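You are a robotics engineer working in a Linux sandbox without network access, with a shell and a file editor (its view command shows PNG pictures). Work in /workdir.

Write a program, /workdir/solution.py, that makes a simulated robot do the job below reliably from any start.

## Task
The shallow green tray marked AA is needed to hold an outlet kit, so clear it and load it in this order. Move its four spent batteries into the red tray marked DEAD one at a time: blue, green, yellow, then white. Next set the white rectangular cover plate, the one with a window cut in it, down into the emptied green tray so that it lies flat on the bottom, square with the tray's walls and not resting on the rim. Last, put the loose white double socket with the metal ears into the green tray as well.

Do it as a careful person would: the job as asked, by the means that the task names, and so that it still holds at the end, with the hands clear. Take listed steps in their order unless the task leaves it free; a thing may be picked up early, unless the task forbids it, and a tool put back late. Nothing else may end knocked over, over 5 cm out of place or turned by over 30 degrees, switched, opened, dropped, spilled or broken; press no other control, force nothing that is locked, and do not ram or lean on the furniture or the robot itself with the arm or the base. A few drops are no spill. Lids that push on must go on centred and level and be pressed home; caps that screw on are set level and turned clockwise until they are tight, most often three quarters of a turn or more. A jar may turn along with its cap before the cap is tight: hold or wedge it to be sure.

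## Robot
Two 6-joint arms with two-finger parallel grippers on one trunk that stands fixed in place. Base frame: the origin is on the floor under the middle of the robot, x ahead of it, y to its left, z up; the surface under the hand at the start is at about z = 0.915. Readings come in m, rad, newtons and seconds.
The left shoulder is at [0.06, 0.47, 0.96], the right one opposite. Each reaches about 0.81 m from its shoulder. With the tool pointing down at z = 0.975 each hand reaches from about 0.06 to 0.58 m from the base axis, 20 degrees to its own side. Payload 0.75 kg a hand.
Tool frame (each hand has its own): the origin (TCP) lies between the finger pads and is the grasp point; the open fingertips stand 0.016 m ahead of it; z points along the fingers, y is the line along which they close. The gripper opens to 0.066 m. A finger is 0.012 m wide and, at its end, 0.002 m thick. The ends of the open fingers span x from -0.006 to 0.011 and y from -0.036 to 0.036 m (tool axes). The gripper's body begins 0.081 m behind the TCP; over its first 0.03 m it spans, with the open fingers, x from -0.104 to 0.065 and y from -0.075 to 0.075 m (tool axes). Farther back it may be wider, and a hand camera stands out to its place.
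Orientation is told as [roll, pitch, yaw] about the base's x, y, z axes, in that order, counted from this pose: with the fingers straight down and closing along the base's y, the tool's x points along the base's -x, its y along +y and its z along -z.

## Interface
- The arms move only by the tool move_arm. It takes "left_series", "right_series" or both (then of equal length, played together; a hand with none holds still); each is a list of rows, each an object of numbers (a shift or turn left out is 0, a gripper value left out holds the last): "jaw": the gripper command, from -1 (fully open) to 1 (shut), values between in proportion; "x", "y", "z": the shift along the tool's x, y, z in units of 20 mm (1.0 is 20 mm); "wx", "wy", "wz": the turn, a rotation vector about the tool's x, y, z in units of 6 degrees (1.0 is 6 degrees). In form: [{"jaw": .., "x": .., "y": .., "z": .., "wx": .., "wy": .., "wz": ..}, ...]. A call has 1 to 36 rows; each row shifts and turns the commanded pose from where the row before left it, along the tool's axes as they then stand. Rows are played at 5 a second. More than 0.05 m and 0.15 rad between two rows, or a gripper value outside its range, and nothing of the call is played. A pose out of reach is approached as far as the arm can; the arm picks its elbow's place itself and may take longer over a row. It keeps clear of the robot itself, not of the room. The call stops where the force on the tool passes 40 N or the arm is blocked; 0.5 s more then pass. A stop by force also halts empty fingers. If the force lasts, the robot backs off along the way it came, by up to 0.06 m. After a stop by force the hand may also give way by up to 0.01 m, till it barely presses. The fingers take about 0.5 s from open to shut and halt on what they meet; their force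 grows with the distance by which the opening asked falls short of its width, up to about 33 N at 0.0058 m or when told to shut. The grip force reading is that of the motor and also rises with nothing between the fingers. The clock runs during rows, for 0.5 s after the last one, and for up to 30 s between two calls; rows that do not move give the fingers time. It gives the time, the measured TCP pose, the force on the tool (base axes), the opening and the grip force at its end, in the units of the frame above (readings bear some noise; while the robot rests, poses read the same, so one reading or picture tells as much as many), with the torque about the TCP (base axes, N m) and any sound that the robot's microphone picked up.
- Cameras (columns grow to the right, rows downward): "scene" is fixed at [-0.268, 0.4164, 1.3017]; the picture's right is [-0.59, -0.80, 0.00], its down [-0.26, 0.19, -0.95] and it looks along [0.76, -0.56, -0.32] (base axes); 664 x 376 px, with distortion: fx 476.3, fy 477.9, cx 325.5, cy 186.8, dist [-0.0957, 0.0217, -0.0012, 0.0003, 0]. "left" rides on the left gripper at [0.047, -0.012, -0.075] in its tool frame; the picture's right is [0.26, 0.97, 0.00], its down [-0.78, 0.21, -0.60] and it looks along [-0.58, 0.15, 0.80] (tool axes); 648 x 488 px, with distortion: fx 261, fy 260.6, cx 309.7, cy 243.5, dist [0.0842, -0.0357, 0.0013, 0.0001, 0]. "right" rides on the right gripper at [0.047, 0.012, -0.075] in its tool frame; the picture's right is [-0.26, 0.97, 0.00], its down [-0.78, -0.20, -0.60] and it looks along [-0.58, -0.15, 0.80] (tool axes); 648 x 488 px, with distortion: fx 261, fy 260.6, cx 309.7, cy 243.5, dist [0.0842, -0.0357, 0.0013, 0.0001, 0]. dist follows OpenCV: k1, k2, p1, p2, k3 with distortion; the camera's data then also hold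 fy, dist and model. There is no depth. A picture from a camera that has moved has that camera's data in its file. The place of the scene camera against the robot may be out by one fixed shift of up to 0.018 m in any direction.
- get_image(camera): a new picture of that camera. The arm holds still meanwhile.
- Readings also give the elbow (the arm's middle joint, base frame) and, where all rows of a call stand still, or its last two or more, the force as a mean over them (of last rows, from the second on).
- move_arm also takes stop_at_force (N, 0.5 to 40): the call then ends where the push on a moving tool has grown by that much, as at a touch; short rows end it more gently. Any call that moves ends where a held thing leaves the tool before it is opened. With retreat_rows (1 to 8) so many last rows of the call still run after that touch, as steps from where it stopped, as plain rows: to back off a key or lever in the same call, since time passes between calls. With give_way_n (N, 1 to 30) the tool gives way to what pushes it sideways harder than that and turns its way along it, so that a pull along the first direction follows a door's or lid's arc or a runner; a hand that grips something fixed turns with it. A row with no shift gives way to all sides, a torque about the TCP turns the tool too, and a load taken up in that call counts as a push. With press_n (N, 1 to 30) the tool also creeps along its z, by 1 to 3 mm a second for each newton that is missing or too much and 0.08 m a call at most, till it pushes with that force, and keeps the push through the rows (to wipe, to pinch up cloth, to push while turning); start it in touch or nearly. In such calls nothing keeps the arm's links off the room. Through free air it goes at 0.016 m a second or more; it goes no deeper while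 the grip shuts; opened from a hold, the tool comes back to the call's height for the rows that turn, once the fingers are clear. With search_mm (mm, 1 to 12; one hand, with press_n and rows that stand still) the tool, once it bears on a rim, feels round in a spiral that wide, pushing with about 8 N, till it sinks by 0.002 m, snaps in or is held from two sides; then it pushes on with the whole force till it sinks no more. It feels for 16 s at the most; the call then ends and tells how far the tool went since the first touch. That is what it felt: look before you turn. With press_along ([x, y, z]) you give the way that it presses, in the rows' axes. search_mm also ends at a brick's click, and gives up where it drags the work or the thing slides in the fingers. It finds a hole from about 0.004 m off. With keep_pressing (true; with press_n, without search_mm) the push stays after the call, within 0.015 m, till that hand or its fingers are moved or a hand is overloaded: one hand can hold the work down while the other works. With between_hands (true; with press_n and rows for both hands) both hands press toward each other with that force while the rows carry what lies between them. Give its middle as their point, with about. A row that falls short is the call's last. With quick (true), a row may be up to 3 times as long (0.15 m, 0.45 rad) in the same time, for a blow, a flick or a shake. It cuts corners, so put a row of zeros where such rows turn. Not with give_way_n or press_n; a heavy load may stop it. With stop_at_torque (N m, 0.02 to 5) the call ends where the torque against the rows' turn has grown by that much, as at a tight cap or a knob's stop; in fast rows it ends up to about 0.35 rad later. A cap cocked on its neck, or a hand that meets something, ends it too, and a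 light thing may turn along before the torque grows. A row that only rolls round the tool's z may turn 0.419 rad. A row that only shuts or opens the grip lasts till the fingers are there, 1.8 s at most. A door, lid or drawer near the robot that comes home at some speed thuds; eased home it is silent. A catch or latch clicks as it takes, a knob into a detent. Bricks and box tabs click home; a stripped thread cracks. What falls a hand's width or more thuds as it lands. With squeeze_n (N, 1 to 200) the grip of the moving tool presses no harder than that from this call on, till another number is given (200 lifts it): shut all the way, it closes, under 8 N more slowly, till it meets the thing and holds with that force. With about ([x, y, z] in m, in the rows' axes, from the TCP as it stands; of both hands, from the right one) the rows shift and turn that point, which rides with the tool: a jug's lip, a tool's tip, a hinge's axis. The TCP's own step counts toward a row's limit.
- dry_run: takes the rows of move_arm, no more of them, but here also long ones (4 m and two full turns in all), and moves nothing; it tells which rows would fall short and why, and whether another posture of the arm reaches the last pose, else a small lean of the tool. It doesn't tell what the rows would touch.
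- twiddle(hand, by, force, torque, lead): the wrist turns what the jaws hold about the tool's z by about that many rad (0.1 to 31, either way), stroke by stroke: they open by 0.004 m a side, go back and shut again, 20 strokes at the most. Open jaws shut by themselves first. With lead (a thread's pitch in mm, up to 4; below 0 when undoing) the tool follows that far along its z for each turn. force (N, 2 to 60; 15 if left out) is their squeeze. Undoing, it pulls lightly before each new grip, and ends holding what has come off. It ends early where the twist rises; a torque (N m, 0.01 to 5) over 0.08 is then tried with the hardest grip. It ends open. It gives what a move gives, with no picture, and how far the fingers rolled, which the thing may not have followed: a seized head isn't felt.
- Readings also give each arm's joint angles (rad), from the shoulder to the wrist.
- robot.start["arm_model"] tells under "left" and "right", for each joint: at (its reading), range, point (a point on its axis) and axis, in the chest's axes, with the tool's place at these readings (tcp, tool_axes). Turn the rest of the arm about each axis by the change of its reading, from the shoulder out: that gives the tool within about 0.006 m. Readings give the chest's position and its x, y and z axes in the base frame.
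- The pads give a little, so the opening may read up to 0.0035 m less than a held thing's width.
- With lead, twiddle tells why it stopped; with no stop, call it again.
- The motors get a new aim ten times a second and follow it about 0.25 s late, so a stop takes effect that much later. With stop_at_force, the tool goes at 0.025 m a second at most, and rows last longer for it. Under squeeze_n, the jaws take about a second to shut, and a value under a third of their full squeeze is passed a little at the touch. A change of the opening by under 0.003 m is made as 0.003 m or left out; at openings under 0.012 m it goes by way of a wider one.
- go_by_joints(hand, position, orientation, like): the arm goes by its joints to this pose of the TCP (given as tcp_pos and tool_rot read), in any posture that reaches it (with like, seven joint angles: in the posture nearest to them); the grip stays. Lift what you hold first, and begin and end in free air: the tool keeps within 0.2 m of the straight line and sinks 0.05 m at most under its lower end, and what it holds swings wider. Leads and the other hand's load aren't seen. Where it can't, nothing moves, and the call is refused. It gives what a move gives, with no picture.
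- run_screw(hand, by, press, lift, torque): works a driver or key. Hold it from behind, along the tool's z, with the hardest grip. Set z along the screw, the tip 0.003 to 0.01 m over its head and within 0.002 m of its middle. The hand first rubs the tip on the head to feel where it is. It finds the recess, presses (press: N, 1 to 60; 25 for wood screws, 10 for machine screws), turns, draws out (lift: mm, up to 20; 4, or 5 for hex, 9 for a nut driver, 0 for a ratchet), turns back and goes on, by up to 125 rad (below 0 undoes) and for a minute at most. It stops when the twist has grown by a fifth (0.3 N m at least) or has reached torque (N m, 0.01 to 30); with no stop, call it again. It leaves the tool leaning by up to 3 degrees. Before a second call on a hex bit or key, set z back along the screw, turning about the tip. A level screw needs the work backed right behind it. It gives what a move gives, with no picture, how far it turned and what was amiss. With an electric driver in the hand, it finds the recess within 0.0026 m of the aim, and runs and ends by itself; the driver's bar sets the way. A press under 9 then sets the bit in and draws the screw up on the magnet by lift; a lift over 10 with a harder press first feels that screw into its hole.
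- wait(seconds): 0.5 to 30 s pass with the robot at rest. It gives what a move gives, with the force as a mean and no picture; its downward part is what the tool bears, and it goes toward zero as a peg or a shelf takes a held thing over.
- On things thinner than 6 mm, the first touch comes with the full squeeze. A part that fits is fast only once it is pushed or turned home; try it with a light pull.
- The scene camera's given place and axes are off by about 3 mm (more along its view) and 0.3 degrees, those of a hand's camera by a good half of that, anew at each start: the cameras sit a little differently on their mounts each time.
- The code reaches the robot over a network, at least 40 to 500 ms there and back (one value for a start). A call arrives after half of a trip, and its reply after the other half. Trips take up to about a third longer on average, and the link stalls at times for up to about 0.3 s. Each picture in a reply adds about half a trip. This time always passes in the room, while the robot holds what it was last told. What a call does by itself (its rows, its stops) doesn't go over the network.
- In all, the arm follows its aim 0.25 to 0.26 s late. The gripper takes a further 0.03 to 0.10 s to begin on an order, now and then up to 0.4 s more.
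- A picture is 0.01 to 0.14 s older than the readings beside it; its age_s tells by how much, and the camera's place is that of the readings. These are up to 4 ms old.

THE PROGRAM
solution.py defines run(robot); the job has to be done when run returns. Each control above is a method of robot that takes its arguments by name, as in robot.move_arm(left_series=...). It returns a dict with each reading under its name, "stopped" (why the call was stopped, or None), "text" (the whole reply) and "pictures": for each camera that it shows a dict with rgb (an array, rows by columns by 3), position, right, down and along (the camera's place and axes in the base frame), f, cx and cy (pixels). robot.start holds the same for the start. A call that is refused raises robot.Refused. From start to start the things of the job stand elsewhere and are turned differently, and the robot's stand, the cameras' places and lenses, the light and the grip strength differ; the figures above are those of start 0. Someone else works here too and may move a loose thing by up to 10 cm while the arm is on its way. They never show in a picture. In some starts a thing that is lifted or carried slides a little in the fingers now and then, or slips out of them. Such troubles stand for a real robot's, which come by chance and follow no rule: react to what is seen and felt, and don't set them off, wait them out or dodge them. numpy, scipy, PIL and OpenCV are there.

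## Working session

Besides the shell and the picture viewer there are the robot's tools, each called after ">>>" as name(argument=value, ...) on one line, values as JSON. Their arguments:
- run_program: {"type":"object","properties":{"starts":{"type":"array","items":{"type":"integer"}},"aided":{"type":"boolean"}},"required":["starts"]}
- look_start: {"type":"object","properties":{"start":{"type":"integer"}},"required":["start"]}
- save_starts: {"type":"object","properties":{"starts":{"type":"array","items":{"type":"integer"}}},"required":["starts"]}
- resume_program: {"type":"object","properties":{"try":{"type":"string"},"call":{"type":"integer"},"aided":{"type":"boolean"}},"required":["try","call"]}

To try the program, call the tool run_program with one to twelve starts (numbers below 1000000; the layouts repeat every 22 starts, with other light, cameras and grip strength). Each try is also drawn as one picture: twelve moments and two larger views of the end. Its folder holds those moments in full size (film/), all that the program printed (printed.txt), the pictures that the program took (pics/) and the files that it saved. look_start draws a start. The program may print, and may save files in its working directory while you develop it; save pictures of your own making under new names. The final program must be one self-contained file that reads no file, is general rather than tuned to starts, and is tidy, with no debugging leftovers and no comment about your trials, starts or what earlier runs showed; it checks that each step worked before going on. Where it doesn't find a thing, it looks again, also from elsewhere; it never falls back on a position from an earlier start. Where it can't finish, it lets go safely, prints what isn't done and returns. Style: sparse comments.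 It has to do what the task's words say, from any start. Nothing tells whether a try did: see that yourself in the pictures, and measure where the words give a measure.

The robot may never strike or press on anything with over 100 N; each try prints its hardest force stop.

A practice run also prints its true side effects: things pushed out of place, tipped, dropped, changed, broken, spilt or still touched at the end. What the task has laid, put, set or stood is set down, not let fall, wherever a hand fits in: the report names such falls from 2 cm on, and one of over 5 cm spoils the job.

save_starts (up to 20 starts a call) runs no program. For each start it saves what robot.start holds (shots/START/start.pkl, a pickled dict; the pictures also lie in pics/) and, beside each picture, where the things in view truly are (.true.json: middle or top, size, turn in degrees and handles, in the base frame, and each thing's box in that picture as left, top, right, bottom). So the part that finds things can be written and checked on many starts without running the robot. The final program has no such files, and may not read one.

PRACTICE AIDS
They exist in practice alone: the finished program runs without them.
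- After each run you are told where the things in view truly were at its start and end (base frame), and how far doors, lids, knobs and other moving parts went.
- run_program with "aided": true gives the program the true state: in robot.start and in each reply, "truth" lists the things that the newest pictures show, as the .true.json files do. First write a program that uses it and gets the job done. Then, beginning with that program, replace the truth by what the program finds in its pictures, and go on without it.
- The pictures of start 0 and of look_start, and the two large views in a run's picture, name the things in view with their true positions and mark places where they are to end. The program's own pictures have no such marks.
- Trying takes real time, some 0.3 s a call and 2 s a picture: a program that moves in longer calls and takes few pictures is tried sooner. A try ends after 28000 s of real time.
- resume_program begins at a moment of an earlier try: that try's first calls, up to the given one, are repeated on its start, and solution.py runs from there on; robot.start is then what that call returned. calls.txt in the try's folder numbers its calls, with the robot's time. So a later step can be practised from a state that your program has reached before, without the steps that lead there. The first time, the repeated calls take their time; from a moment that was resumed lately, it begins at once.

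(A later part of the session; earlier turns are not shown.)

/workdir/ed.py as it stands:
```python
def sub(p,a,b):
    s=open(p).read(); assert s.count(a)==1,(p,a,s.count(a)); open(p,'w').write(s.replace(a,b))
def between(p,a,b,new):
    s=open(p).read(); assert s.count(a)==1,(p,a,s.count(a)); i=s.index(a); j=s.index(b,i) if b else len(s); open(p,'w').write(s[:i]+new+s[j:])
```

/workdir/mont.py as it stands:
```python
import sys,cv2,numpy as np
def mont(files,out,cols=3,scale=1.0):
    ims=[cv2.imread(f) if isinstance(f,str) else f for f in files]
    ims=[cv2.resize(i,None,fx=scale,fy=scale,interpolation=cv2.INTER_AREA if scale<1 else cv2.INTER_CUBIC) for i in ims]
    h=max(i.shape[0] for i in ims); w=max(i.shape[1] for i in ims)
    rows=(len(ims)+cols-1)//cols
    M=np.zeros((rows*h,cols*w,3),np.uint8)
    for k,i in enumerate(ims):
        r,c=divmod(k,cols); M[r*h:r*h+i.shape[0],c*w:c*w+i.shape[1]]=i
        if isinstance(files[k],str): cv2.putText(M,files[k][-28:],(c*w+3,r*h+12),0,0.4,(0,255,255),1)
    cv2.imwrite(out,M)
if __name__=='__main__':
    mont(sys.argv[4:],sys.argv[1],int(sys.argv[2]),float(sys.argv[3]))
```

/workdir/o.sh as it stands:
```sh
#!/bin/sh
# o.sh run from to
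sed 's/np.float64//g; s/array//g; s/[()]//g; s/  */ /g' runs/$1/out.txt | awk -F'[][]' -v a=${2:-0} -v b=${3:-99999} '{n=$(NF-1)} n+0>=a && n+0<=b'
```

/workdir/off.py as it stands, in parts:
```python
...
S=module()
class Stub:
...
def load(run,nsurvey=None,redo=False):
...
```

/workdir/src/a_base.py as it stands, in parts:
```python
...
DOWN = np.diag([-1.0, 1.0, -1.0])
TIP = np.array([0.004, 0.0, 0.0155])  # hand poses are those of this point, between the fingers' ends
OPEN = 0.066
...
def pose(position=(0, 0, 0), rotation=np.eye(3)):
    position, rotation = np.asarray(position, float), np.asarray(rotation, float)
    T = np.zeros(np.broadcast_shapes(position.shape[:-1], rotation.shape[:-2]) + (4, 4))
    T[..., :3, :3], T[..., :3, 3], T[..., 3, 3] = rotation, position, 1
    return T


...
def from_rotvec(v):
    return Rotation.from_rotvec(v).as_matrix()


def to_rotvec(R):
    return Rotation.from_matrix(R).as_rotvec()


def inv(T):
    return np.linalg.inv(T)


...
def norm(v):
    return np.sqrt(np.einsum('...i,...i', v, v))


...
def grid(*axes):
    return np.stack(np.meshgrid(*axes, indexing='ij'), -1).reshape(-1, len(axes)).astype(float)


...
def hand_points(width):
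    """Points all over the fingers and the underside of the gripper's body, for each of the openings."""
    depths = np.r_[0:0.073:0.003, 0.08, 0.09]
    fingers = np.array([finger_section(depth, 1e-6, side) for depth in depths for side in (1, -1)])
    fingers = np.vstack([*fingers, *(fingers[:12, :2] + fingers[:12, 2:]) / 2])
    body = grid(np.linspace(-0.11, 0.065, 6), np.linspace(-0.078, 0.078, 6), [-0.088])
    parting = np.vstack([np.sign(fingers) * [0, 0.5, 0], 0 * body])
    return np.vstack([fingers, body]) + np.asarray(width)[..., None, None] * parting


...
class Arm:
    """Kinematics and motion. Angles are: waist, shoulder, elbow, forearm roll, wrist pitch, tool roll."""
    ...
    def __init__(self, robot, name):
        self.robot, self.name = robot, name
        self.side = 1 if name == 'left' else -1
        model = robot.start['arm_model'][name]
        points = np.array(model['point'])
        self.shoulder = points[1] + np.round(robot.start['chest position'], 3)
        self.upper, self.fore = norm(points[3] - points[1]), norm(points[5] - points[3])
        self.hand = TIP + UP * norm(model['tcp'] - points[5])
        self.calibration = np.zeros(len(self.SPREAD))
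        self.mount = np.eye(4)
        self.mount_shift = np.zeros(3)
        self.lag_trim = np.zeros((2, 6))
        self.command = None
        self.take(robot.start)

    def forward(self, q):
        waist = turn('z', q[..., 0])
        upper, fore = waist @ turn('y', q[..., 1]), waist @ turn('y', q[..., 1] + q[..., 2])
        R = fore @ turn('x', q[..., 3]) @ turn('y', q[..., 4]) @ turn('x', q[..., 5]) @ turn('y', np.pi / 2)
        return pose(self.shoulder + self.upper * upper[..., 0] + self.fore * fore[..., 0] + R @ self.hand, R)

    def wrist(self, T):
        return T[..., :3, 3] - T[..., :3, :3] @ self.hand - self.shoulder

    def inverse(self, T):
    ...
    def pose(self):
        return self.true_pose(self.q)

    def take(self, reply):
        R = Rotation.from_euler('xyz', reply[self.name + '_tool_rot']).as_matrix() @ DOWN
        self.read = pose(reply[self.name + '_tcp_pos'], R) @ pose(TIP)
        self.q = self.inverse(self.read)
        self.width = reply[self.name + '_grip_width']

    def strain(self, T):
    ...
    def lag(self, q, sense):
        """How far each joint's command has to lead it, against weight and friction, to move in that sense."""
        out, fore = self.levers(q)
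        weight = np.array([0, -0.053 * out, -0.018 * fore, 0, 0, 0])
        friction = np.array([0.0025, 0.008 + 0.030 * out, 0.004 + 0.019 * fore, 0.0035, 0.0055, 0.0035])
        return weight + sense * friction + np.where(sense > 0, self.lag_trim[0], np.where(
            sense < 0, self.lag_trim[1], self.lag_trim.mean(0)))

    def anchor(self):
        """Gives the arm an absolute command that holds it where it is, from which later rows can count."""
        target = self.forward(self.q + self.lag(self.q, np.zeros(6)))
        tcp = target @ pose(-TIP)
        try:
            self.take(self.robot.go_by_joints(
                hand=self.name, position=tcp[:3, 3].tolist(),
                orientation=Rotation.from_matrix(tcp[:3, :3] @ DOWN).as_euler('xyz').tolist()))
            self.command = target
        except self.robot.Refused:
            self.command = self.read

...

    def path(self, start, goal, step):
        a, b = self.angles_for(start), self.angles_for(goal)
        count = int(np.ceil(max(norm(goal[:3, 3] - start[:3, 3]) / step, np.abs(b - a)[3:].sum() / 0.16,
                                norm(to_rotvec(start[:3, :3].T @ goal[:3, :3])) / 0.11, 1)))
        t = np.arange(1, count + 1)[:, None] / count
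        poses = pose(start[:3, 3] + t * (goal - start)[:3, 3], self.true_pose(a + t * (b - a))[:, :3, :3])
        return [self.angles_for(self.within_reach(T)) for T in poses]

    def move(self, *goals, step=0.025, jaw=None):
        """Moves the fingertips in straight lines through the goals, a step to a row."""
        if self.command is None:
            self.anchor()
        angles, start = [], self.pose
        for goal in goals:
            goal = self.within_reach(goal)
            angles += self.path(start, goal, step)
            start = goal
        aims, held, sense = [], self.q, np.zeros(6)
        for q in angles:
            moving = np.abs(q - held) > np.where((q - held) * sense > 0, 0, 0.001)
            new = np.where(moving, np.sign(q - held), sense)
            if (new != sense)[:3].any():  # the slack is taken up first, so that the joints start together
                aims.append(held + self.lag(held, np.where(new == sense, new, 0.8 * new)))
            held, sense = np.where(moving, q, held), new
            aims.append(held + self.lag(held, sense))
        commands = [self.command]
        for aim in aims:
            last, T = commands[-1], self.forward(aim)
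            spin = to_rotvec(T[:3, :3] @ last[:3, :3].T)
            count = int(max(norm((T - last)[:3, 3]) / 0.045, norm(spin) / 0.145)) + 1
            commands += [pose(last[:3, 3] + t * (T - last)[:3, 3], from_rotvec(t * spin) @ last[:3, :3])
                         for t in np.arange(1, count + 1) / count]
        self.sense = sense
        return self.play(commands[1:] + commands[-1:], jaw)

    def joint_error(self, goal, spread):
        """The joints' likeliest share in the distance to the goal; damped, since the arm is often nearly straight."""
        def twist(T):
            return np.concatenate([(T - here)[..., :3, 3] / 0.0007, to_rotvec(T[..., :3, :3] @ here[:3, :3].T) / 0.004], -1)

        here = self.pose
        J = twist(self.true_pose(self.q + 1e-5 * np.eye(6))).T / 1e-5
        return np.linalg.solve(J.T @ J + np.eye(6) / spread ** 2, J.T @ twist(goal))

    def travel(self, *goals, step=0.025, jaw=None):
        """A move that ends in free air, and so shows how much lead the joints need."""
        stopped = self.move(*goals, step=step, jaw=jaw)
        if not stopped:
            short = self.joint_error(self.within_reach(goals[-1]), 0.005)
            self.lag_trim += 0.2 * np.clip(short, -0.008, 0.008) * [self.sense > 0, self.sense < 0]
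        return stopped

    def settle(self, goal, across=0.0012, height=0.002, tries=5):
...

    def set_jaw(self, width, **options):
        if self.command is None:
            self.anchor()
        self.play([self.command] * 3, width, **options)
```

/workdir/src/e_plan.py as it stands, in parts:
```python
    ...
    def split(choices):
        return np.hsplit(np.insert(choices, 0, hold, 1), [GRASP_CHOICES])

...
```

```bash
cd /workdir && cat > t21.py <<'E'
from off import *
np.set_printoptions(precision=3,suppress=True,linewidth=200)
run=sys.argv[1]; a,b=int(sys.argv[2]),int(sys.argv[3])
arms,views,log=load(run)
cmd={'left':None,'right':None}
for i,(k,kw,o) in enumerate(log):
    if k=='go_by_joints' and 'refused' not in o:
        R=S.Rotation.from_euler('xyz',kw['orientation']).as_matrix()@S.DOWN
        cmd[kw['hand']]=S.pose(kw['position'],R)
    for arm in arms:
        n=arm.name
        if k=='move_arm' and n+'_series' in kw:
            seq=[]
            for r in kw[n+'_series']:
                cmd[n]=cmd[n]@S.pose(np.array([r['x'],r['y'],r['z']])*.02,S.from_rotvec(np.radians(6)*np.array([r['wx'],r['wy'],r['wz']])))
                seq.append(cmd[n]@S.pose(S.TIP))
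            if a<=i<=b:
                arm.take(o); C=cmd[n]@S.pose(S.TIP)
                qs=arm.inverse(np.array(seq))
                print(i,n,len(seq),'q',arm.q,'cmd-q',(arm.inverse(C)-arm.q)*1000//1,'span %.3f'%S.norm(arm.wrist(np.array(seq))).max(),'F',np.round(o[n+'_ft_force']),o['stopped'])
                t=o['text'].split('time:')[0].strip()
                if t: print('    ',t[:300])
E
python3 t21.py 012_start14 128 167
```

```text
128 right 4 q [ 0.743 -0.635  0.686 -0.105  1.147 -0.871] cmd-q [  0. -29.   1.  -5.  -9.   2.] span 0.572 F [14. 14.  6.] None
129 right 3 q [ 0.743 -0.635  0.686 -0.105  1.147 -0.871] cmd-q [  0. -29.   1.  -5.  -9.   2.] span 0.570 F [2. 3. 0.] None
130 right 7 q [ 0.742 -0.653  0.583 -0.099  1.25  -0.886] cmd-q [ -1. -51. -14.   2.   1.  -5.] span 0.581 F [-2. -0. -8.] None
131 right 18 q [ 1.205 -0.87   0.785 -0.401  1.236  0.787] cmd-q [  1. -54.  -1.  -6.  -7.   7.] span 0.580 F [ 2. -1. -8.] None
133 right 13 q [ 1.073 -0.628  0.58   0.097  0.917  0.001] cmd-q [ -3. -18.  -1.   7. -14. -12.] span 0.581 F [-13. -23.  -5.] None
135 right 5 q [ 1.058 -0.614  0.59   0.17   0.891 -0.07 ] cmd-q [ -5. -12.  -7.   7.  -3.  -8.] span 0.581 F [-12. -19.  -4.] None
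136 right 3 q [ 1.053 -0.609  0.592  0.188  0.903 -0.085] cmd-q [ -5. -13.   0.   7.  -2. -12.] span 0.580 F [-3. -5.  1.] None
137 right 3 q [ 1.053 -0.609  0.576  0.191  0.907 -0.096] cmd-q [ -6. -56.   0.   8.  -9.  -5.] span 0.581 F [12. 21.  1.] None
138 right 3 q [ 1.05  -0.609  0.591  0.2    0.899 -0.103] cmd-q [ -4. -57.   3.   2.  -6.  -2.] span 0.581 F [14. 24.  1.] None
139 right 11 q [ 1.052 -0.566  0.597  0.196  0.915 -0.093] cmd-q [ 2. -3.  0. -5.  1.  2.] span 0.580 F [-4. -6.  5.] None
140 right 3 q [ 1.052 -0.562  0.591  0.196  0.917 -0.095] cmd-q [-1. -7.  0. -4. -6.  0.] span 0.580 F [-14. -24.  -1.] None
141 right 3 q [ 1.052 -0.56   0.589  0.195  0.92  -0.094] cmd-q [-2. -7.  7. -3. -4. -2.] span 0.580 F [ -9. -13.   2.] None
142 right 6 q [ 1.051 -0.559  0.589  0.2    0.915 -0.1  ] cmd-q [ 0.  2.  6. -9. -2.  5.] span 0.580 F [-13. -20.   4.] None
143 right 9 q [ 1.052 -0.559  0.591  0.198  0.907 -0.094] cmd-q [ 2.  7.  2. -7. 12.  3.] span 0.580 F [11. 18. 16.] None
144 right 8 q [ 1.052 -0.554  0.581  0.197  0.914 -0.098] cmd-q [-1.  8.  4. -7.  5.  7.] span 0.580 F [ 7. 13. 16.] None
145 right 3 q [ 1.053 -0.555  0.582  0.193  0.907 -0.097] cmd-q [-3.  9.  3. -3. 12.  6.] span 0.580 F [-5. -8. -3.] None
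146 right 7 q [ 1.043 -0.707  0.805  0.231  0.791 -0.15 ] cmd-q [   0.   -4. -111.  -29.  106.   38.] span 0.580 F [13. 24.  2.] None
147 right 5 q [ 1.04  -0.773  0.87   0.256  0.74  -0.182] cmd-q [   2.    8. -145.  -40.  126.   53.] span 0.566 F [-0. -1. -8.] None
148 right 28 q [ 0.03  -1.834  1.654  0.089  1.727  0.025] cmd-q [  78.   51. -159.  -48.  121.   79.] span 0.550 F [-7.  2. -9.] None
149 left 16 q [-0.704 -1.004  0.879 -0.184  1.682 -0.729] cmd-q [ -3.  -2. -26.  -1.   7.  -3.] span 0.551 F [-16.  14.  -9.] None
151 left 16 q [-0.112 -1.775  1.503 -0.035  1.851 -0.125] cmd-q [ -1. -17.  -3.   5.   1.  -2.] span 0.548 F [10. -1.  7.] None
152 right 15 q [ 0.601 -0.948  1.048  0.22   1.661  0.384] cmd-q [  16.   30. -116.  -15.  110.   41.] span 0.541 F [-16. -11.  -5.] None
154 right 3 q [ 0.587 -0.981  1.113  0.236  1.586  0.346] cmd-q [ 14. -11. -99. -18. 102.  47.] span 0.530 F [14. 11.  1.] None
155 right 11 q [ 0.83  -1.202  1.439 -0.114  1.153  0.953] cmd-q [ 16. -10. -89. -22. 106.  10.] span 0.515 F [12. 13.  2.] None
156 right 4 q [ 0.835 -1.17   1.494 -0.133  1.062  0.979] cmd-q [ 12.  13. -91. -11. 115.   2.] span 0.463 F [-8. -8. -1.] None
158 right 4 q [ 0.832 -1.147  1.524 -0.135  0.999  0.98 ] cmd-q [ 10.   7. -82. -14. 113.   1.] span 0.455 F [-10. -10.  -2.] None
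159 right 4 q [ 0.83  -1.152  1.529 -0.135  0.99   0.978] cmd-q [ 12.   6. -81. -15. 114.   4.] span 0.454 F [-10. -10.  -3.] None
160 right 4 q [ 0.833 -1.157  1.534 -0.143  0.988  0.988] cmd-q [ 10.   8. -86.  -8. 117.  -1.] span 0.454 F [ -8. -12.  -2.] None
161 right 4 q [ 0.833 -1.157  1.531 -0.136  0.994  0.982] cmd-q [ 10.   6. -83. -11. 111.  -1.] span 0.454 F [ -8. -10.  -3.] None
162 right 4 q [ 0.834 -1.158  1.528 -0.145  0.995  0.986] cmd-q [  9.   7. -83.  -6. 113.  -2.] span 0.454 F [ -9. -12.  -3.] None
163 right 3 q [ 0.827 -1.137  1.508 -0.127  1.005  0.974] cmd-q [  9.   9. -82. -14. 113.   2.] span 0.458 F [-11. -10.  -2.] None
164 right 4 q [ 0.829 -1.143  1.517 -0.135  0.993  0.979] cmd-q [ 10.   5. -76. -17. 107.   5.] span 0.455 F [ -9. -10.  -3.] None
165 right 3 q [ 0.829 -1.146  1.524 -0.141  0.986  0.98 ] cmd-q [ 10.   6. -81. -12. 113.   2.] span 0.455 F [-10. -11.  -2.] None
166 right 4 q [ 0.831 -1.134  1.507 -0.147  0.997  0.986] cmd-q [  9.  13. -71.  -8. 104.   2.] span 0.456 F [-10. -11.   5.] None
167 right 3 q [ 0.83  -1.134  1.508 -0.148  0.997  0.986] cmd-q [ 10.  13. -71.  -7. 103.   2.] span 0.456 F [-4. -6.  7.] None
```

```bash
cd /workdir && python3 - <<'E'
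import pickle,numpy as np
log=pickle.load(open('runs/012_start14/log.pkl','rb'))
for i in (143,144,145,146,147):
    k,kw,o=log[i]; print(i,k)
    for r in kw['right_series']: print('   ',{a:round(b,3) for a,b in r.items()})
    print([l for l in o['text'].split('\n') if not l.startswith('left') and not l.startswith('chest')])
E
```

```text
143 move_arm
    {'x': -0.536, 'y': 0.128, 'z': -0.582, 'wx': -0.057, 'wy': -0.257, 'wz': -0.025}
    {'x': 0.172, 'y': -0.056, 'z': 0.222, 'wx': 0.018, 'wy': 0.08, 'wz': 0.019}
    {'x': 0.085, 'y': -0.01, 'z': 0.052, 'wx': 0.001, 'wy': 0.042, 'wz': 0.007}
    {'x': 0.137, 'y': -0.034, 'z': 0.129, 'wx': 0.012, 'wy': 0.066, 'wz': 0.015}
    {'x': 0.08, 'y': -0.028, 'z': 0.095, 'wx': 0.011, 'wy': 0.038, 'wz': 0.01}
    {'x': 0.018, 'y': 0.077, 'z': 0.01, 'wx': -0.014, 'wy': 0.015, 'wz': -0.017}
    {'x': 0.107, 'y': 0.031, 'z': 0.103, 'wx': -0.0, 'wy': 0.064, 'wz': -0.003}
    {'x': 0.083, 'y': -0.017, 'z': 0.098, 'wx': 0.009, 'wy': 0.042, 'wz': 0.008}
    {'x': -0.0, 'y': 0.0, 'z': -0.0, 'wx': 0.0, 'wy': 0.0, 'wz': -0.0}
['time: 349.5', 'right_tcp_pos: [0.3691, 0.1335, 0.9544]', 'right_tool_rot: [0.176, -0.637, 1.017]', 'right_ft_force: [11.0, 18.2, 15.6]', 'right_ft_torque: [-0.42, 0.15, 0.1]', 'right_grip_width: 0.0125', 'right_grip_force: 24.0', 'right_joint angles: [1.052, 0.817, 0.0, 0.787, 0.199, 0.908, -0.096]', 'right_elbow: [0.189, -0.2449, 1.122]', "right joints allow a turn about the tool's z of: [3.142, -2.967]"]
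144 move_arm
    {'x': -0.69, 'y': 0.045, 'z': -0.688, 'wx': -0.031, 'wy': -0.392, 'wz': -0.016}
    {'x': 0.205, 'y': -0.038, 'z': 0.228, 'wx': -0.0, 'wy': 0.108, 'wz': 0.013}
    {'x': 0.093, 'y': -0.05, 'z': 0.093, 'wx': 0.032, 'wy': 0.053, 'wz': -0.021}
    {'x': 0.091, 'y': -0.021, 'z': 0.095, 'wx': 0.005, 'wy': 0.052, 'wz': 0.001}
    {'x': 0.093, 'y': -0.021, 'z': 0.097, 'wx': 0.005, 'wy': 0.053, 'wz': 0.001}
    {'x': 0.095, 'y': -0.021, 'z': 0.098, 'wx': 0.005, 'wy': 0.054, 'wz': 0.001}
    {'x': 0.096, 'y': -0.021, 'z': 0.1, 'wx': 0.005, 'wy': 0.055, 'wz': 0.045}
    {'x': -0.0, 'y': -0.0, 'z': -0.0, 'wx': 0.0, 'wy': -0.0, 'wz': 0.0}
['time: 351.8', 'right_tcp_pos: [0.3693, 0.1338, 0.9543]', 'right_tool_rot: [0.173, -0.635, 1.023]', 'right_ft_force: [7.3, 12.9, 16.3]', 'right_ft_torque: [-0.49, 0.08, 0.04]', 'right_grip_width: 0.0125', 'right_grip_force: 23.9', 'right_joint angles: [1.052, 0.82, 0.0, 0.778, 0.197, 0.913, -0.098]', 'right_elbow: [0.1888, -0.244, 1.121]', "right joints allow a turn about the tool's z of: [3.142, -2.967]"]
145 move_arm
    {'x': -0.0, 'y': -0.0, 'z': -0.0, 'wx': 0.0, 'wy': -0.0, 'wz': 0.0, 'jaw': 0.394}
    {'x': -0.0, 'y': -0.0, 'z': -0.0, 'wx': 0.0, 'wy': -0.0, 'wz': 0.0}
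    {'x': -0.0, 'y': -0.0, 'z': -0.0, 'wx': 0.0, 'wy': -0.0, 'wz': 0.0}
['time: 353.4', 'right_tcp_pos: [0.3694, 0.1348, 0.9553]', 'right_tool_rot: [0.169, -0.642, 1.025]', 'right_ft_force: [-4.8, -7.6, -3.2]', 'right_mean force: [0.54, 0.22, 0.23]', 'right_ft_torque: [0.4, -0.14, -0.03]', 'right_grip_width: 0.0204', 'right_grip_force: 0.1', 'right_joint angles: [1.052, 0.82, 0.0, 0.778, 0.194, 0.908, -0.098]', 'right_elbow: [0.1888, -0.244, 1.121]', "right hand out of reach, approached as far as the arm can: row 1 (row 1: the arm can't take that pose from this posture; short by 0.0 m and 0.052 rad)", "right joints allow a turn about the tool's z of: [3.142, -2.967]"]
146 move_arm
    {'x': -1.347, 'y': 0.288, 'z': -1.66, 'wx': -0.038, 'wy': -0.73, 'wz': -0.15}
    {'x': -0.07, 'y': 0.015, 'z': -0.408, 'wx': -0.0, 'wy': -0.039, 'wz': -0.002}
    {'x': 0.008, 'y': 0.009, 'z': -0.292, 'wx': 0.001, 'wy': 0.002, 'wz': 0.001}
    {'x': 0.007, 'y': 0.009, 'z': -0.292, 'wx': 0.001, 'wy': 0.002, 'wz': 0.0}
    {'x': 0.007, 'y': 0.009, 'z': -0.292, 'wx': 0.001, 'wy': 0.002, 'wz': 0.0}
    {'x': 0.006, 'y': 0.01, 'z': -0.291, 'wx': 0.001, 'wy': 0.002, 'wz': 0.0}
    {'x': 0.0, 'y': -0.0, 'z': -0.0, 'wx': -0.0, 'wy': -0.0, 'wz': 0.0}
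['time: 355.4', 'right_tcp_pos: [0.3629, 0.1144, 0.9779]', 'right_tool_rot: [0.175, -0.693, 1.025]', 'right_ft_force: [12.9, 24.0, 1.7]', 'right_ft_torque: [-0.25, 0.08, 0.04]', 'right_grip_width: 0.0205', 'right_grip_force: 0.1', 'right_joint angles: [1.044, 0.667, 0.0, 1.004, 0.232, 0.791, -0.152]', 'right_elbow: [0.177, -0.2692, 1.1591]', "right joints allow a turn about the tool's z of: [3.142, -2.793]"]
147 move_arm
    {'x': 0.097, 'y': 0.009, 'z': 0.007, 'wx': -0.043, 'wy': -0.476, 'wz': -0.083}
    {'x': -0.385, 'y': 0.087, 'z': -0.455, 'wx': -0.007, 'wy': -0.055, 'wz': -0.017}
    {'x': -0.253, 'y': 0.06, 'z': -0.304, 'wx': -0.007, 'wy': 0.001, 'wz': -0.007}
    {'x': -0.253, 'y': 0.058, 'z': -0.304, 'wx': -0.004, 'wy': 0.001, 'wz': -0.006}
    {'x': 0.0, 'y': -0.0, 'z': -0.0, 'wx': -0.0, 'wy': -0.0, 'wz': 0.0}
['time: 357.5', 'right_tcp_pos: [0.3603, 0.1095, 1.0007]', 'right_tool_rot: [0.18, -0.749, 1.028]', 'right_ft_force: [-0.4, -0.6, -7.6]', 'right_ft_torque: [0.35, -0.14, -0.09]', 'right_grip_width: 0.0205', 'right_grip_force: 0.0', 'right_joint angles: [1.04, 0.602, 0.0, 1.063, 0.255, 0.744, -0.182]', 'right_elbow: [0.171, -0.281, 1.1729]', "right joints allow a turn about the tool's z of: [3.142, -2.793]"]
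```

```bash
cd /workdir && cat > t22.py <<'E'
from off import *
import re,collections
np.set_printoptions(precision=4,suppress=True,linewidth=200)
kinds=collections.Counter()
for d in sorted(glob.glob('runs/01[0-9]_*')):
    run=d[5:]
    if not os.path.exists(d+'/log.pkl'): continue
    log=pickle.load(open(d+'/log.pkl','rb'))
    r=Stub(); r.start=log[0][2]; arms=[S.Arm(r,'left'),S.Arm(r,'right')]
    cmd={'left':None,'right':None}; mx=0
    for i,(k,kw,o) in enumerate(log):
        if k=='go_by_joints' and 'refused' not in o:
            R=S.Rotation.from_euler('xyz',kw['orientation']).as_matrix()@S.DOWN
            cmd[kw['hand']]=S.pose(kw['position'],R)
        if 'refused' in o: print(run,i,k,o['refused'][:200]); continue
        for l in o.get('text','').split('\n'): kinds[re.sub(r'[-\d.]+','#',l.replace('left','X').replace('right','X'))[:70]]+=1
        for arm in arms:
            n=arm.name
            if k=='move_arm' and n+'_series' in kw:
                seq=[]
                for r in kw[n+'_series']:
                    cmd[n]=cmd[n]@S.pose(np.array([r['x'],r['y'],r['z']])*.02,S.from_rotvec(np.radians(6)*np.array([r['wx'],r['wy'],r['wz']])))
                    seq.append(cmd[n]@S.pose(S.TIP))
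                sp=S.norm(arm.wrist(np.array(seq)))
                m=[l for l in o['text'].split('\n') if 'reach' in l or 'short' in l]
                if m: print(run,i,n,sp,m[0][-110:])
                else: mx=max(mx,sp.max())
    print(run,'max fine span',round(mx,4),arms[0].upper+arms[0].fore)
for k,v in kinds.items(): print(v,k)
E
OMP_NUM_THREADS=1 python3 t22.py
```

```text
010_start0 max fine span 0.5837 0.6059315242010999
010_start21 max fine span 0.5828 0.6058991883667357
010_start3 139 right [0.5743 0.5743 0.5743] ar as the arm can: row 1 (row 1: the arm can't take that pose from this posture; short by 0.0 m and 0.052 rad)
010_start3 max fine span 0.5858 0.6057764558888943
010_start8 max fine span 0.5942 0.605886929828948
011_start1 max fine span 0.5948 0.6058722227770883
011_start2 max fine span 0.5973 0.6058216469469606
011_start21 max fine span 0.583 0.6058991883667357
011_start3 max fine span 0.5828 0.6057764558888943
011_start4 max fine span 0.5815 0.6058318379893686
011_start6 max fine span 0.5883 0.6058210203308918
011_start7 max fine span 0.5834 0.605858812584996
011_start9 max fine span 0.5849 0.6058946255992222
012_start10 max fine span 0.5821 0.6058805347646319
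012_start11 max fine span 0.5873 0.6058776493009058
012_start12 max fine span 0.5831 0.6058588069611726
012_start13 max fine span 0.5885 0.6058291899278583
012_start14 145 right [0.5801 0.5801 0.5801] ar as the arm can: row 1 (row 1: the arm can't take that pose from this posture; short by 0.0 m and 0.052 rad)
012_start14 max fine span 0.5931 0.6058735611440879
012_start15 max fine span 0.5953 0.6058156318473098
012_start21 max fine span 0.5825 0.6058991883667357
012_start4 max fine span 0.5862 0.6058318379893686
3540 time: #
7080 X_tcp_pos: [#, #, #]
7080 X_tool_rot: [#, #, #]
7080 X_ft_force: [#, #, #]
7080 X_ft_torque: [#, #, #]
7080 X_grip_width: #
7080 X_grip_force: #
7080 X_joint angles: [#, #, #, #, #, #, #]
7080 X_elbow: [#, #, #]
3540 chest position: [#, #, #]
3540 chest axes: [[#, #, #], [#, #, #], [#, #, #]]
3465 X joints allow a turn about the tool's z of: [#, #]
1140 taken
450 X_mean force: [#, #, #]
11 stopped in row # (X hand): the held thing X the tool; the commanded po
263 stops so far: #, the hardest at # N
4 stopped in row # (X hand): the force on the tool passed its limit at #
2 X hand out of reach, approached as far as the arm can: row # (row #: t
1 heard: thud
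```

```bash
cd /workdir && export OMP_NUM_THREADS=1; python3 t21.py 010_start3 133 146; ./o.sh 010_start3 130 145; python3 - <<'E'
import pickle,glob
for f in sorted(glob.glob('/workdir/runs/01[0-2]_*/log.pkl')):
    log=pickle.load(open(f,'rb'))
    for i,(k,kw,o) in enumerate(log):
        if o.get('stopped'): print(f[14:26],i,o['stopped'])
    if '012_start14' in f: print(log[145][2].keys())
E
```

```text
133 right 9 q [ 1.169 -0.528  0.618 -0.262  0.786  0.085] cmd-q [-4. -1.  4.  3.  5. -7.] span 0.580 F [ 6. 16.  4.] stopped in row 9 (right hand): the held thing left the tool; the commanded pose is now the measured one
135 right 3 q [ 1.166 -0.52   0.603 -0.26   0.789  0.084] cmd-q [ -7.  -8.  -8.  -4. -11.  -8.] span 0.579 F [-13. -29.  -2.] None
136 right 4 q [ 1.165 -0.532  0.627 -0.261  0.775  0.095] cmd-q [ -6. -46.   8. -10. -12.  -2.] span 0.578 F [13. 34.  3.] None
137 right 6 q [ 1.165 -0.534  0.634 -0.27   0.761  0.097] cmd-q [ -6.  11.   7.  -3.  -6. -12.] span 0.576 F [-2.  1. 14.] None
138 right 7 q [ 1.164 -0.54   0.65  -0.272  0.742  0.102] cmd-q [-6. 19. -2.  6.  5. -9.] span 0.575 F [-1.  2. 14.] None
139 right 3 q [ 1.16  -0.54   0.649 -0.276  0.739  0.106] cmd-q [ -1.  19.  -1.  10.   7. -12.] span 0.574 F [1. 0. 0.] None
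140 right 9 q [ 1.177 -0.695  0.892 -0.347  0.611  0.193] cmd-q [   0.   -8. -110.   52.  110.  -64.] span 0.574 F [12. 27. -0.] None
141 right 6 q [ 1.178 -0.775  0.932 -0.356  0.601  0.2  ] cmd-q [   1.    5. -148.   52.  125.  -69.] span 0.560 F [-0. -2. -9.] None
142 right 29 q [ 0.052 -1.839  1.658  0.032  1.703  0.032] cmd-q [  84.   60. -170.  -51.  127.   73.] span 0.541 F [-10.   0. -12.] None
143 left 16 q [-0.732 -0.93   0.798 -0.116  1.722 -0.041] cmd-q [ -3.   2. -32.  -8.   7.   9.] span 0.562 F [-18.  16. -12.] None
145 left 16 q [-0.136 -1.779  1.502 -0.011  1.861 -0.142] cmd-q [  5. -14.  -5.   1.   6.   3.] span 0.558 F [11. -4.  9.] None
146 right 18 q [ 0.529 -0.894  0.952  0.463  1.407  0.691] cmd-q [  18.   47. -159.  -36.  117.   80.] span 0.559 F [-20. -13.  -7.] None
#near [ 2.7 5.3 28.1] [132]
STOPPED stopped in row 9 right hand: the held thing left the tool; the comma [133]
#lower 1.0 [-1.8 -0.2 4.5] [ 0.3 0.3 -0.2] [136]
#lower 4.0 [-0.9 0.6 4.5] [ 0.5 -0.3 -0. ] [137]
#lower 7.0 [-0.7 0.9 4.4] [ 1.1 -0.4 -0. ] [138]
#view left [3.5, 4.3] [0.396 0.133 1.032] [140]
#find red tray 1.0, 1.0, [0.4093, 0.119 , 0.935 ], 153.8, 0.0 [144]
#find blue battery 1.0, 0.98, [0.407 , 0.1498, 0.926 ], 160.6, 0.0 [144]
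#view right [4.0, 3.5] [ 0.457 -0.128 1.007] [144]
010_start21/ 114 stopped in row 14 (right hand): the held thing left the tool; the commanded pose is now the measured one
010_start3/l 76 stopped in row 10 (right hand): the force on the tool passed its limit at 40 N (the readings are from after the stop); the commanded pose is now the measured one
010_start3/l 90 stopped in row 10 (right hand): the force on the tool passed its limit at 40 N (the readings are from after the stop); the commanded pose is now the measured one
010_start3/l 121 stopped in row 17 (right hand): the force on the tool passed its limit at 40 N (the readings are from after the stop); the commanded pose is now the measured one
010_start3/l 133 stopped in row 9 (right hand): the held thing left the tool; the commanded pose is now the measured one
010_start3/l 215 stopped in row 18 (right hand): the held thing left the tool; the commanded pose is now the measured one
011_start1/l 168 stopped in row 7 (left hand): the held thing left the tool; the commanded pose is now the measured one
011_start3/l 175 stopped in row 6 (right hand): the held thing left the tool; the commanded pose is now the measured one
011_start6/l 181 stopped in row 6 (left hand): the held thing left the tool; the commanded pose is now the measured one
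011_start7/l 176 stopped in row 6 (left hand): the held thing left the tool; the commanded pose is now the measured one
012_start10/ 148 stopped in row 7 (right hand): the held thing left the tool; the commanded pose is now the measured one
012_start12/ 163 stopped in row 16 (right hand): the held thing left the tool; the commanded pose is now the measured one
012_start13/ 147 stopped in row 13 (right hand): the held thing left the tool; the commanded pose is now the measured one
dict_keys(['stopped', 'text', 'time', 'left_tcp_pos', 'left_tool_rot', 'left_ft_force', 'left_mean force', 'left_ft_torque', 'left_grip_width', 'left_grip_force', 'left_joint angles', 'left_elbow', 'right_tcp_pos', 'right_tool_rot', 'right_ft_force', 'right_mean force', 'right_ft_torque', 'right_grip_width', 'right_grip_force', 'right_joint angles', 'right_elbow', 'right hand out of reach, approached as far as the arm can', "right joints allow a turn about the tool's z of", 'chest position', 'chest axes', 'truth', 'pictures'])
012_start21/ 154 stopped in row 11 (right hand): the held thing left the tool; the commanded pose is now the measured one
012_start4/l 140 stopped in row 1 (right hand): the force on the tool passed its limit at 46 N (the readings are from after the stop); the commanded pose is now the measured one
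```

```bash
cd /workdir && cat > t22.py <<'E'
from off import *
np.set_printoptions(precision=0,suppress=True,linewidth=250)
for run in sys.argv[1:]:
    log=pickle.load(open('runs/'+run+'/log.pkl','rb'))
    r=Stub(); r.start=log[0][2]; arms=[S.Arm(r,'left'),S.Arm(r,'right')]
    cmd={'left':None,'right':None}; rows={'left':[],'right':[]}
    for i,(k,kw,o) in enumerate(log):
        if k=='go_by_joints' and 'refused' not in o:
            R=S.Rotation.from_euler('xyz',kw['orientation']).as_matrix()@S.DOWN
            cmd[kw['hand']]=S.pose(kw['position'],R)
        for arm in arms:
            n=arm.name
            if k=='move_arm' and n+'_series' in kw:
                for r in kw[n+'_series']:
                    cmd[n]=cmd[n]@S.pose(np.array([r['x'],r['y'],r['z']])*.02,S.from_rotvec(np.radians(6)*np.array([r['wx'],r['wy'],r['wz']])))
                arm.take(o)
                if not o['stopped']: rows[n].append((arm.inverse(cmd[n]@S.pose(S.TIP))-arm.q-arm.lag(arm.q,np.zeros(6)))*1000)
    for n in rows:
        a=np.array(rows[n]); print(run,n,len(a),'min',a.min(0),'max',a.max(0),'mean first',a[:12].mean(0),'last',a[-12:].mean(0))
E
OMP_NUM_THREADS=1 python3 t22.py $(ls runs | grep '^01[12]_')
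```

```text
011_start1 left 112 min [ -6. -29. -30. -10. -20. -12.] max [ 6. 33. 28. 11. 14. 10.] mean first [-0.  8. -3. -1. -0.  1.] last [ 1. 11. -8.  2.  2. -0.]
011_start1 right 36 min [ -5. -27. -19.  -6. -14.  -6.] max [ 9. 26. 16.  8.  8.  9.] mean first [ 1.  5. -3. -0. -1.  1.] last [ 1.  9. -6.  0. -0.  2.]
011_start2 left 125 min [ -6. -30. -27. -12. -14.  -6.] max [10. 35. 24. 10. 18. 12.] mean first [-0. 14. -6. -0.  1.  2.] last [ 1. -7.  7. -1. -5.  1.]
011_start2 right 7 min [ -4. -18. -14.  -4.  -7.  -4.] max [ 4. 26.  7.  2.  7.  6.] mean first [-0. -3. -2. -1. -0. -1.] last [-0. -3. -2. -1. -0. -1.]
011_start21 left 114 min [ -6. -27. -23. -10. -20. -13.] max [13. 45. 32.  9. 12. 11.] mean first [-2.  7.  1. -3. -2. -1.] last [ 3.  0. 15. -1. -7.  1.]
011_start21 right 53 min [ -6. -24. -29.  -6. -13.  -8.] max [ 9. 42. 13. 10. 15. 15.] mean first [ 1.  6.  1.  1. -3. -1.] last [ 3.  8. -7.  2. -1.  1.]
011_start3 left 49 min [ -8. -23. -23. -10. -10. -11.] max [10. 27. 14. 13. 14. 11.] mean first [-1. 11. -5.  0.  1. -0.] last [ 3.  7. -8. -0.  3. -1.]
011_start3 right 160 min [-14. -28. -33. -10. -19. -28.] max [ 8. 35. 24. 27. 14. 13.] mean first [ 1.  4.  5. -0. -5.  2.] last [-3.  1.  5. -1. -1. -2.]
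011_start4 left 63 min [ -7. -27. -21.  -6. -10. -12.] max [ 5. 30. 13. 10. 13.  8.] mean first [-0.  4. -6.  1.  3. -0.] last [-1.  4. -6.  2.  2. -3.]
011_start4 right 10 min [ -4. -16. -14.  -2.  -7.  -5.] max [ 5. 26.  5. 10.  6.  9.] mean first [-0.  9. -7.  2. -0.  1.] last [-0.  9. -7.  2. -0.  1.]
011_start6 left 127 min [ -7. -33. -16.  -8. -25.  -8.] max [ 6. 28. 32. 11. 12. 11.] mean first [-0.  1.  3.  0. -2.  1.] last [ 1.  2.  1. -1. -1.  0.]
011_start6 right 26 min [-11. -25. -12.  -4. -16. -10.] max [ 7. 27. 23.  5.  8.  9.] mean first [ 1.  8.  0.  0. -2. -0.] last [-1.  5.  6.  1. -4. -3.]
011_start7 left 119 min [ -5. -28. -26. -13. -17.  -9.] max [ 9. 33. 20. 12. 15. 13.] mean first [ 1.  9.  2. -1. -4.  1.] last [ 2. -5. -4.  3.  1.  2.]
011_start7 right 32 min [-12. -27. -27.  -6. -17. -17.] max [ 7. 30. 22. 12. 15.  8.] mean first [ 1.  5. -5.  0.  1.  1.] last [-4. -0.  1.  3. -3. -3.]
011_start9 left 7 min [ -2. -16.  -7.  -3.  -7.  -3.] max [ 7. 20.  7.  0.  3.  6.] mean first [ 3. -4.  0. -1. -2.  3.] last [ 3. -4.  0. -1. -2.  3.]
011_start9 right 140 min [-14. -36. -34. -13. -20. -14.] max [ 7. 31. 33. 11. 18. 15.] mean first [-0. 11. -3.  1. -2.  1.] last [ -2. -13.  14.   3. -10.  -3.]
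012_start10 left 139 min [ -7. -30. -43. -12. -10. -10.] max [12. 37. 12.  6. 23. 16.] mean first [-1. 14. -7. -0.  2. -0.] last [  6.  18. -19.  -4.  10.   9.]
012_start10 right 36 min [ -9. -24. -26.  -6. -13. -10.] max [ 3. 26. 15.  5. 14.  5.] mean first [-2. -0.  3.  0. -2. -3.] last [ 0.  6. -6.  0.  3.  0.]
012_start11 left 20 min [-16. -28. -14. -14. -12. -10.] max [10. 43. 23.  5. 15. 13.] mean first [-1.  8.  2. -1. -2. -1.] last [-0.  3.  5. -4.  1.  3.]
012_start11 right 144 min [ -6. -32. -34. -13. -23. -10.] max [11. 41. 32.  8. 19. 19.] mean first [ 1.  4.  2.  0. -3.  1.] last [ 4.  1. 11. -5. -6. 10.]
012_start12 left 110 min [ -8. -24. -53. -12.  -9. -13.] max [ 9. 39.  8. 10. 31. 17.] mean first [-1.  8. -5. -0.  2. -1.] last [ -0.   8. -26.   4.  16.  -0.]
012_start12 right 30 min [ -7. -21. -16.  -8. -18. -11.] max [ 5. 29. 14.  7.  9.  7.] mean first [-0. 11. -4. -1. -1. -0.] last [-3.  8.  2.  4. -6. -3.]
012_start13 left 56 min [ -6. -36. -27. -11. -25. -12.] max [ 5. 31. 34.  6. 18. 10.] mean first [-0. 11. -0. -1. -3.  0.] last [-2.  3. -1. -2. -1. -3.]
012_start13 right 86 min [-10. -25. -26. -10. -13.  -9.] max [ 5. 33. 13.  7. 12. 10.] mean first [-0. 10. -4. -1. -1.  1.] last [-0. -1. -3. -0.  1. -3.]
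012_start14 left 41 min [ -4. -24. -29. -12. -14.  -9.] max [ 9. 36. 16.  8. 14. 10.] mean first [ 1.  1. -3. -3. -1.  1.] last [-1. 10. -9. -1.  1. -2.]
012_start14 right 272 min [ -12.  -32. -208.  -86.  -21.  -24.] max [ 78. 103.  23.   9. 152.  90.] mean first [-1.  9. -1.  0. -2. -4.] last [  10.   54. -124.  -24.  119.   11.]
012_start15 left 97 min [ -8. -24. -30.  -7. -10. -23.] max [ 4. 38. 13.  9. 23. 10.] mean first [ 0.  4. -5. -0.  2.  1.] last [ -3.   1. -11.   2.  15.  -2.]
012_start15 right 94 min [-14. -28. -22.  -8. -12.  -9.] max [ 9. 33. 19.  8. 11. 10.] mean first [ 1. 13. -3. -0. -0.  1.] last [-1. -1. -1.  1. -0.  2.]
012_start21 left 18 min [ -6. -13. -26.  -5.  -8.  -9.] max [ 7. 29.  7.  3. 21. 11.] mean first [-2.  9. -8. -1.  5. -1.] last [-0.  6. -9. -1.  9.  2.]
012_start21 right 136 min [-11. -25. -25. -10. -13. -13.] max [ 5. 30. 18. 11. 13. 11.] mean first [-1.  6. -1.  1. -1. -0.] last [-1.  8. -2. -0.  1.  0.]
012_start4 left 80 min [ -6. -28. -21.  -7. -11. -16.] max [ 7. 30. 11. 11. 15.  6.] mean first [-0.  6. -4.  1. -1. -1.] last [-1.  8. -2. -1.  5. -7.]
012_start4 right 51 min [ -8. -25. -23. -12. -18.  -9.] max [ 6. 29. 22.  7. 10.  9.] mean first [-0. 10. -8.  1.  1.  0.] last [-0. -8. -1. -1. -0. -1.]
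```

```bash
cd /workdir && cp -r src src_012 && python3 - <<'E'
from ed import *
A='src/a_base.py'; F='src/f_job.py'; P='src/e_plan.py'; D='src/d_scene.py'
sub(A,"body = grid(np.linspace(-0.11, 0.065, 6), np.linspace(-0.078, 0.078, 6), [-0.088])\n",
"""body = grid(np.linspace(-0.11, 0.065, 13), np.linspace(-0.078, 0.078, 13), [-0.088]).reshape(13, 13, 3)
    body = np.vstack([body[0], body[-1], *body[1:-1, ::12], *body[2:-1:2, 3:-1:3]])
""")
sub(A,"""        self.width = reply[self.name + '_grip_width']
""","""        self.width, self.joints = reply[self.name + '_grip_width'], reply[self.name + '_joint angles']
""")
between(A,"    def anchor(self):","    def path(self","""    def holding(self):
        \"\"\"The command that holds the arm where it is, without pushing.\"\"\"
        return self.forward(self.q + self.lag(self.q, np.zeros(6)))

    def anchor(self):
        \"\"\"Gives the arm an absolute command, from which later rows can count.\"\"\"
        self.command = self.holding()
        tcp = self.command @ pose(-TIP)
        try:
            self.take(self.robot.go_by_joints(
                hand=self.name, position=tcp[:3, 3].tolist(), like=list(self.joints),
                orientation=Rotation.from_matrix(tcp[:3, :3] @ DOWN).as_euler('xyz').tolist()))
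        except self.robot.Refused:
            self.command = self.read

    def play(self, targets, jaw=None, **options):
        commands = [self.command]
        for T in targets:
            last = commands[-1]
            spin = to_rotvec(T[:3, :3] @ last[:3, :3].T)
            count = int(max(norm((T - last)[:3, 3]) / 0.045, norm(spin) / 0.145)) + 1
            commands += [pose(last[:3, 3] + t * (T - last)[:3, 3], from_rotvec(t * spin) @ last[:3, :3])
                         for t in np.arange(1, count + 1) / count]
        rows = []
        for before, after in zip(commands, commands[1:]):
            step = pose(TIP) @ inv(before) @ after @ pose(-TIP)
            values = np.r_[step[:3, 3] / 0.02, to_rotvec(step[:3, :3]) / np.radians(6)]
            rows.append(dict(zip(('x', 'y', 'z', 'wx', 'wy', 'wz'), np.round(values, 6).tolist())))
        if jaw is not None:
            rows[0]['jaw'] = float(np.clip(1 - 2 * jaw / OPEN, -1, 1))
        self.command = commands[-1]
        for first in range(0, len(rows), 36):
            reply = self.robot.move_arm(**{self.name + '_series': rows[first:first + 36]}, **options)
            self.take(reply)
            if reply['stopped'] or 'out of reach' in reply['text']:
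                self.command = None
            if reply['stopped']:
                return reply['stopped']
        return None

""")
between(A,"        commands = [self.command]\n        for aim in aims:","    def joint_error","""        self.sense = sense
        return self.play(self.forward(np.array(aims + aims[-1:])), jaw)

""")
sub(A,"""        self.command = None
        self.take(robot.start)""","""        self.sense = np.zeros(6)
        self.command = None
        self.take(robot.start)""")
sub(A,"""            self.lag_trim += 0.2 * np.clip(short, -0.008, 0.008) * [self.sense > 0, self.sense < 0]
""","""            self.lag_trim += 0.2 * np.clip(short, -0.008, 0.008) * [self.sense > 0, self.sense < 0]
            self.lag_trim = np.clip(self.lag_trim, -0.02, 0.02)
""")
between(A,"    def set_jaw(self",None,"""    def set_jaw(self, width, **options):
        if self.command is None:
            self.anchor()
        elif self.play([self.holding()]) or self.command is None:
            self.anchor()
        self.play([self.command] * 3, width, **options)
""")
E
grep -n "def set_jaw" -A8 src/a_base.py; cat t13.py
```

```text
330:    def set_jaw(self, width, **options):
331-        if self.command is None:
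332-            self.anchor()
333-        elif self.play([self.holding()]) or self.command is None:
334-            self.anchor()
335-        self.play([self.command] * 3, width, **options)
from off import *
from lay import layout
import time,io,contextlib
np.set_printoptions(precision=2,suppress=True,linewidth=200)
def scene_for(s):
    L=layout(s); sc=S.Scene()
    r=Stub(); r.start=pickle.load(open(f'shots/{s}/start.pkl','rb')); arms=[S.Arm(r,'left'),S.Arm(r,'right')]
    P=S.WORKTOP.points(0)
    bt=[t for t in L['other'] if t['name']=='battery tester']; x0=bt[0]['centre'][0] if bt else .6
    free=(P[...,0]>x0-.36)&(P[...,0]<x0-.04)&(np.abs(P[...,1])<.5)
    for t in L['other']:
        if 'size' in t and 'centre' in t and len(t['size'])==3:
            free&=S.box_distance(S.apply(S.inv(S.flat_pose(*t['centre'],np.radians(t['yaw']))),P),t['size'])>0
    sc.add_free(free)
    f=lambda t,a=0:S.flat_pose(*t['centre'],np.radians(t['yaw']+a))
    sc.put(sc.green,f(L['green'])); sc.put(sc.red,f(L['red']))
    for th,n in ((sc.plate,'plate'),(sc.socket,'outlet')):
        T=f(L[n],90); T[2,3]=S.BENCH+th.top; sc.put(th,T)
    for k,b in enumerate(sc.batteries): sc.put(b,sc.green.pose@S.flat_pose(-.042+.028*k,0,0,np.pi/2))
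    return sc,arms
if __name__=='__main__':
  for s in map(int,sys.argv[1:]):
    sc,arms=scene_for(s)
    for th,tray in sc.steps.items():
        for k in range(3):
            t=time.time(); p=S.plan_step(sc,arms,th,tray)
            grip,w,o,_=th.grasp(p.grasp); T,_=S.spot(sc,th,p.goal,p.spot)
            g1=min(g[0] for g in sc.gaps(S.apply(th.pose@grip,S.hand_points(o))).values())
            G=sc.gaps(np.concatenate([S.apply(T@grip,S.hand_points(w+.003)),S.apply(T,th.surface)],1),[th])
            g2=G[tray][0]; g3=min(G[b][0] for b in sc.batteries if b in G)
            loc=S.inv(tray.pose)@T[0]
            print(s,th.name[:6],p.arm.name[0],'tray ' if p.goal is tray else 'RELAY','c%.1f'%p.cost,'w%.0f+%.0f'%(w[0]*1e3,(o-w)[0]*1e3),'lean %.0f/%.0f'%(np.degrees(S.slant(th.pose@grip[0])),np.degrees(S.slant((T@grip)[0]))),'gaps %.1f %.1f %.0f'%(g1*1e3,g2*1e3,g3*1e3),'at',(loc[:2,3]*1e3).round(),round(np.degrees(S.heading(loc))),'fall %.0f'%((T[0,2,3]-th.top-sc.floor(th,tray if p.goal is tray else None))*1e3),'%.0fs'%(time.time()-t))
            sc.put(th,S.flat_pose(*T[0,:2,3],sc.floor(th,tray if p.goal is tray else None)+th.top,S.heading(T[0])))
            if p.goal is tray: break
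```

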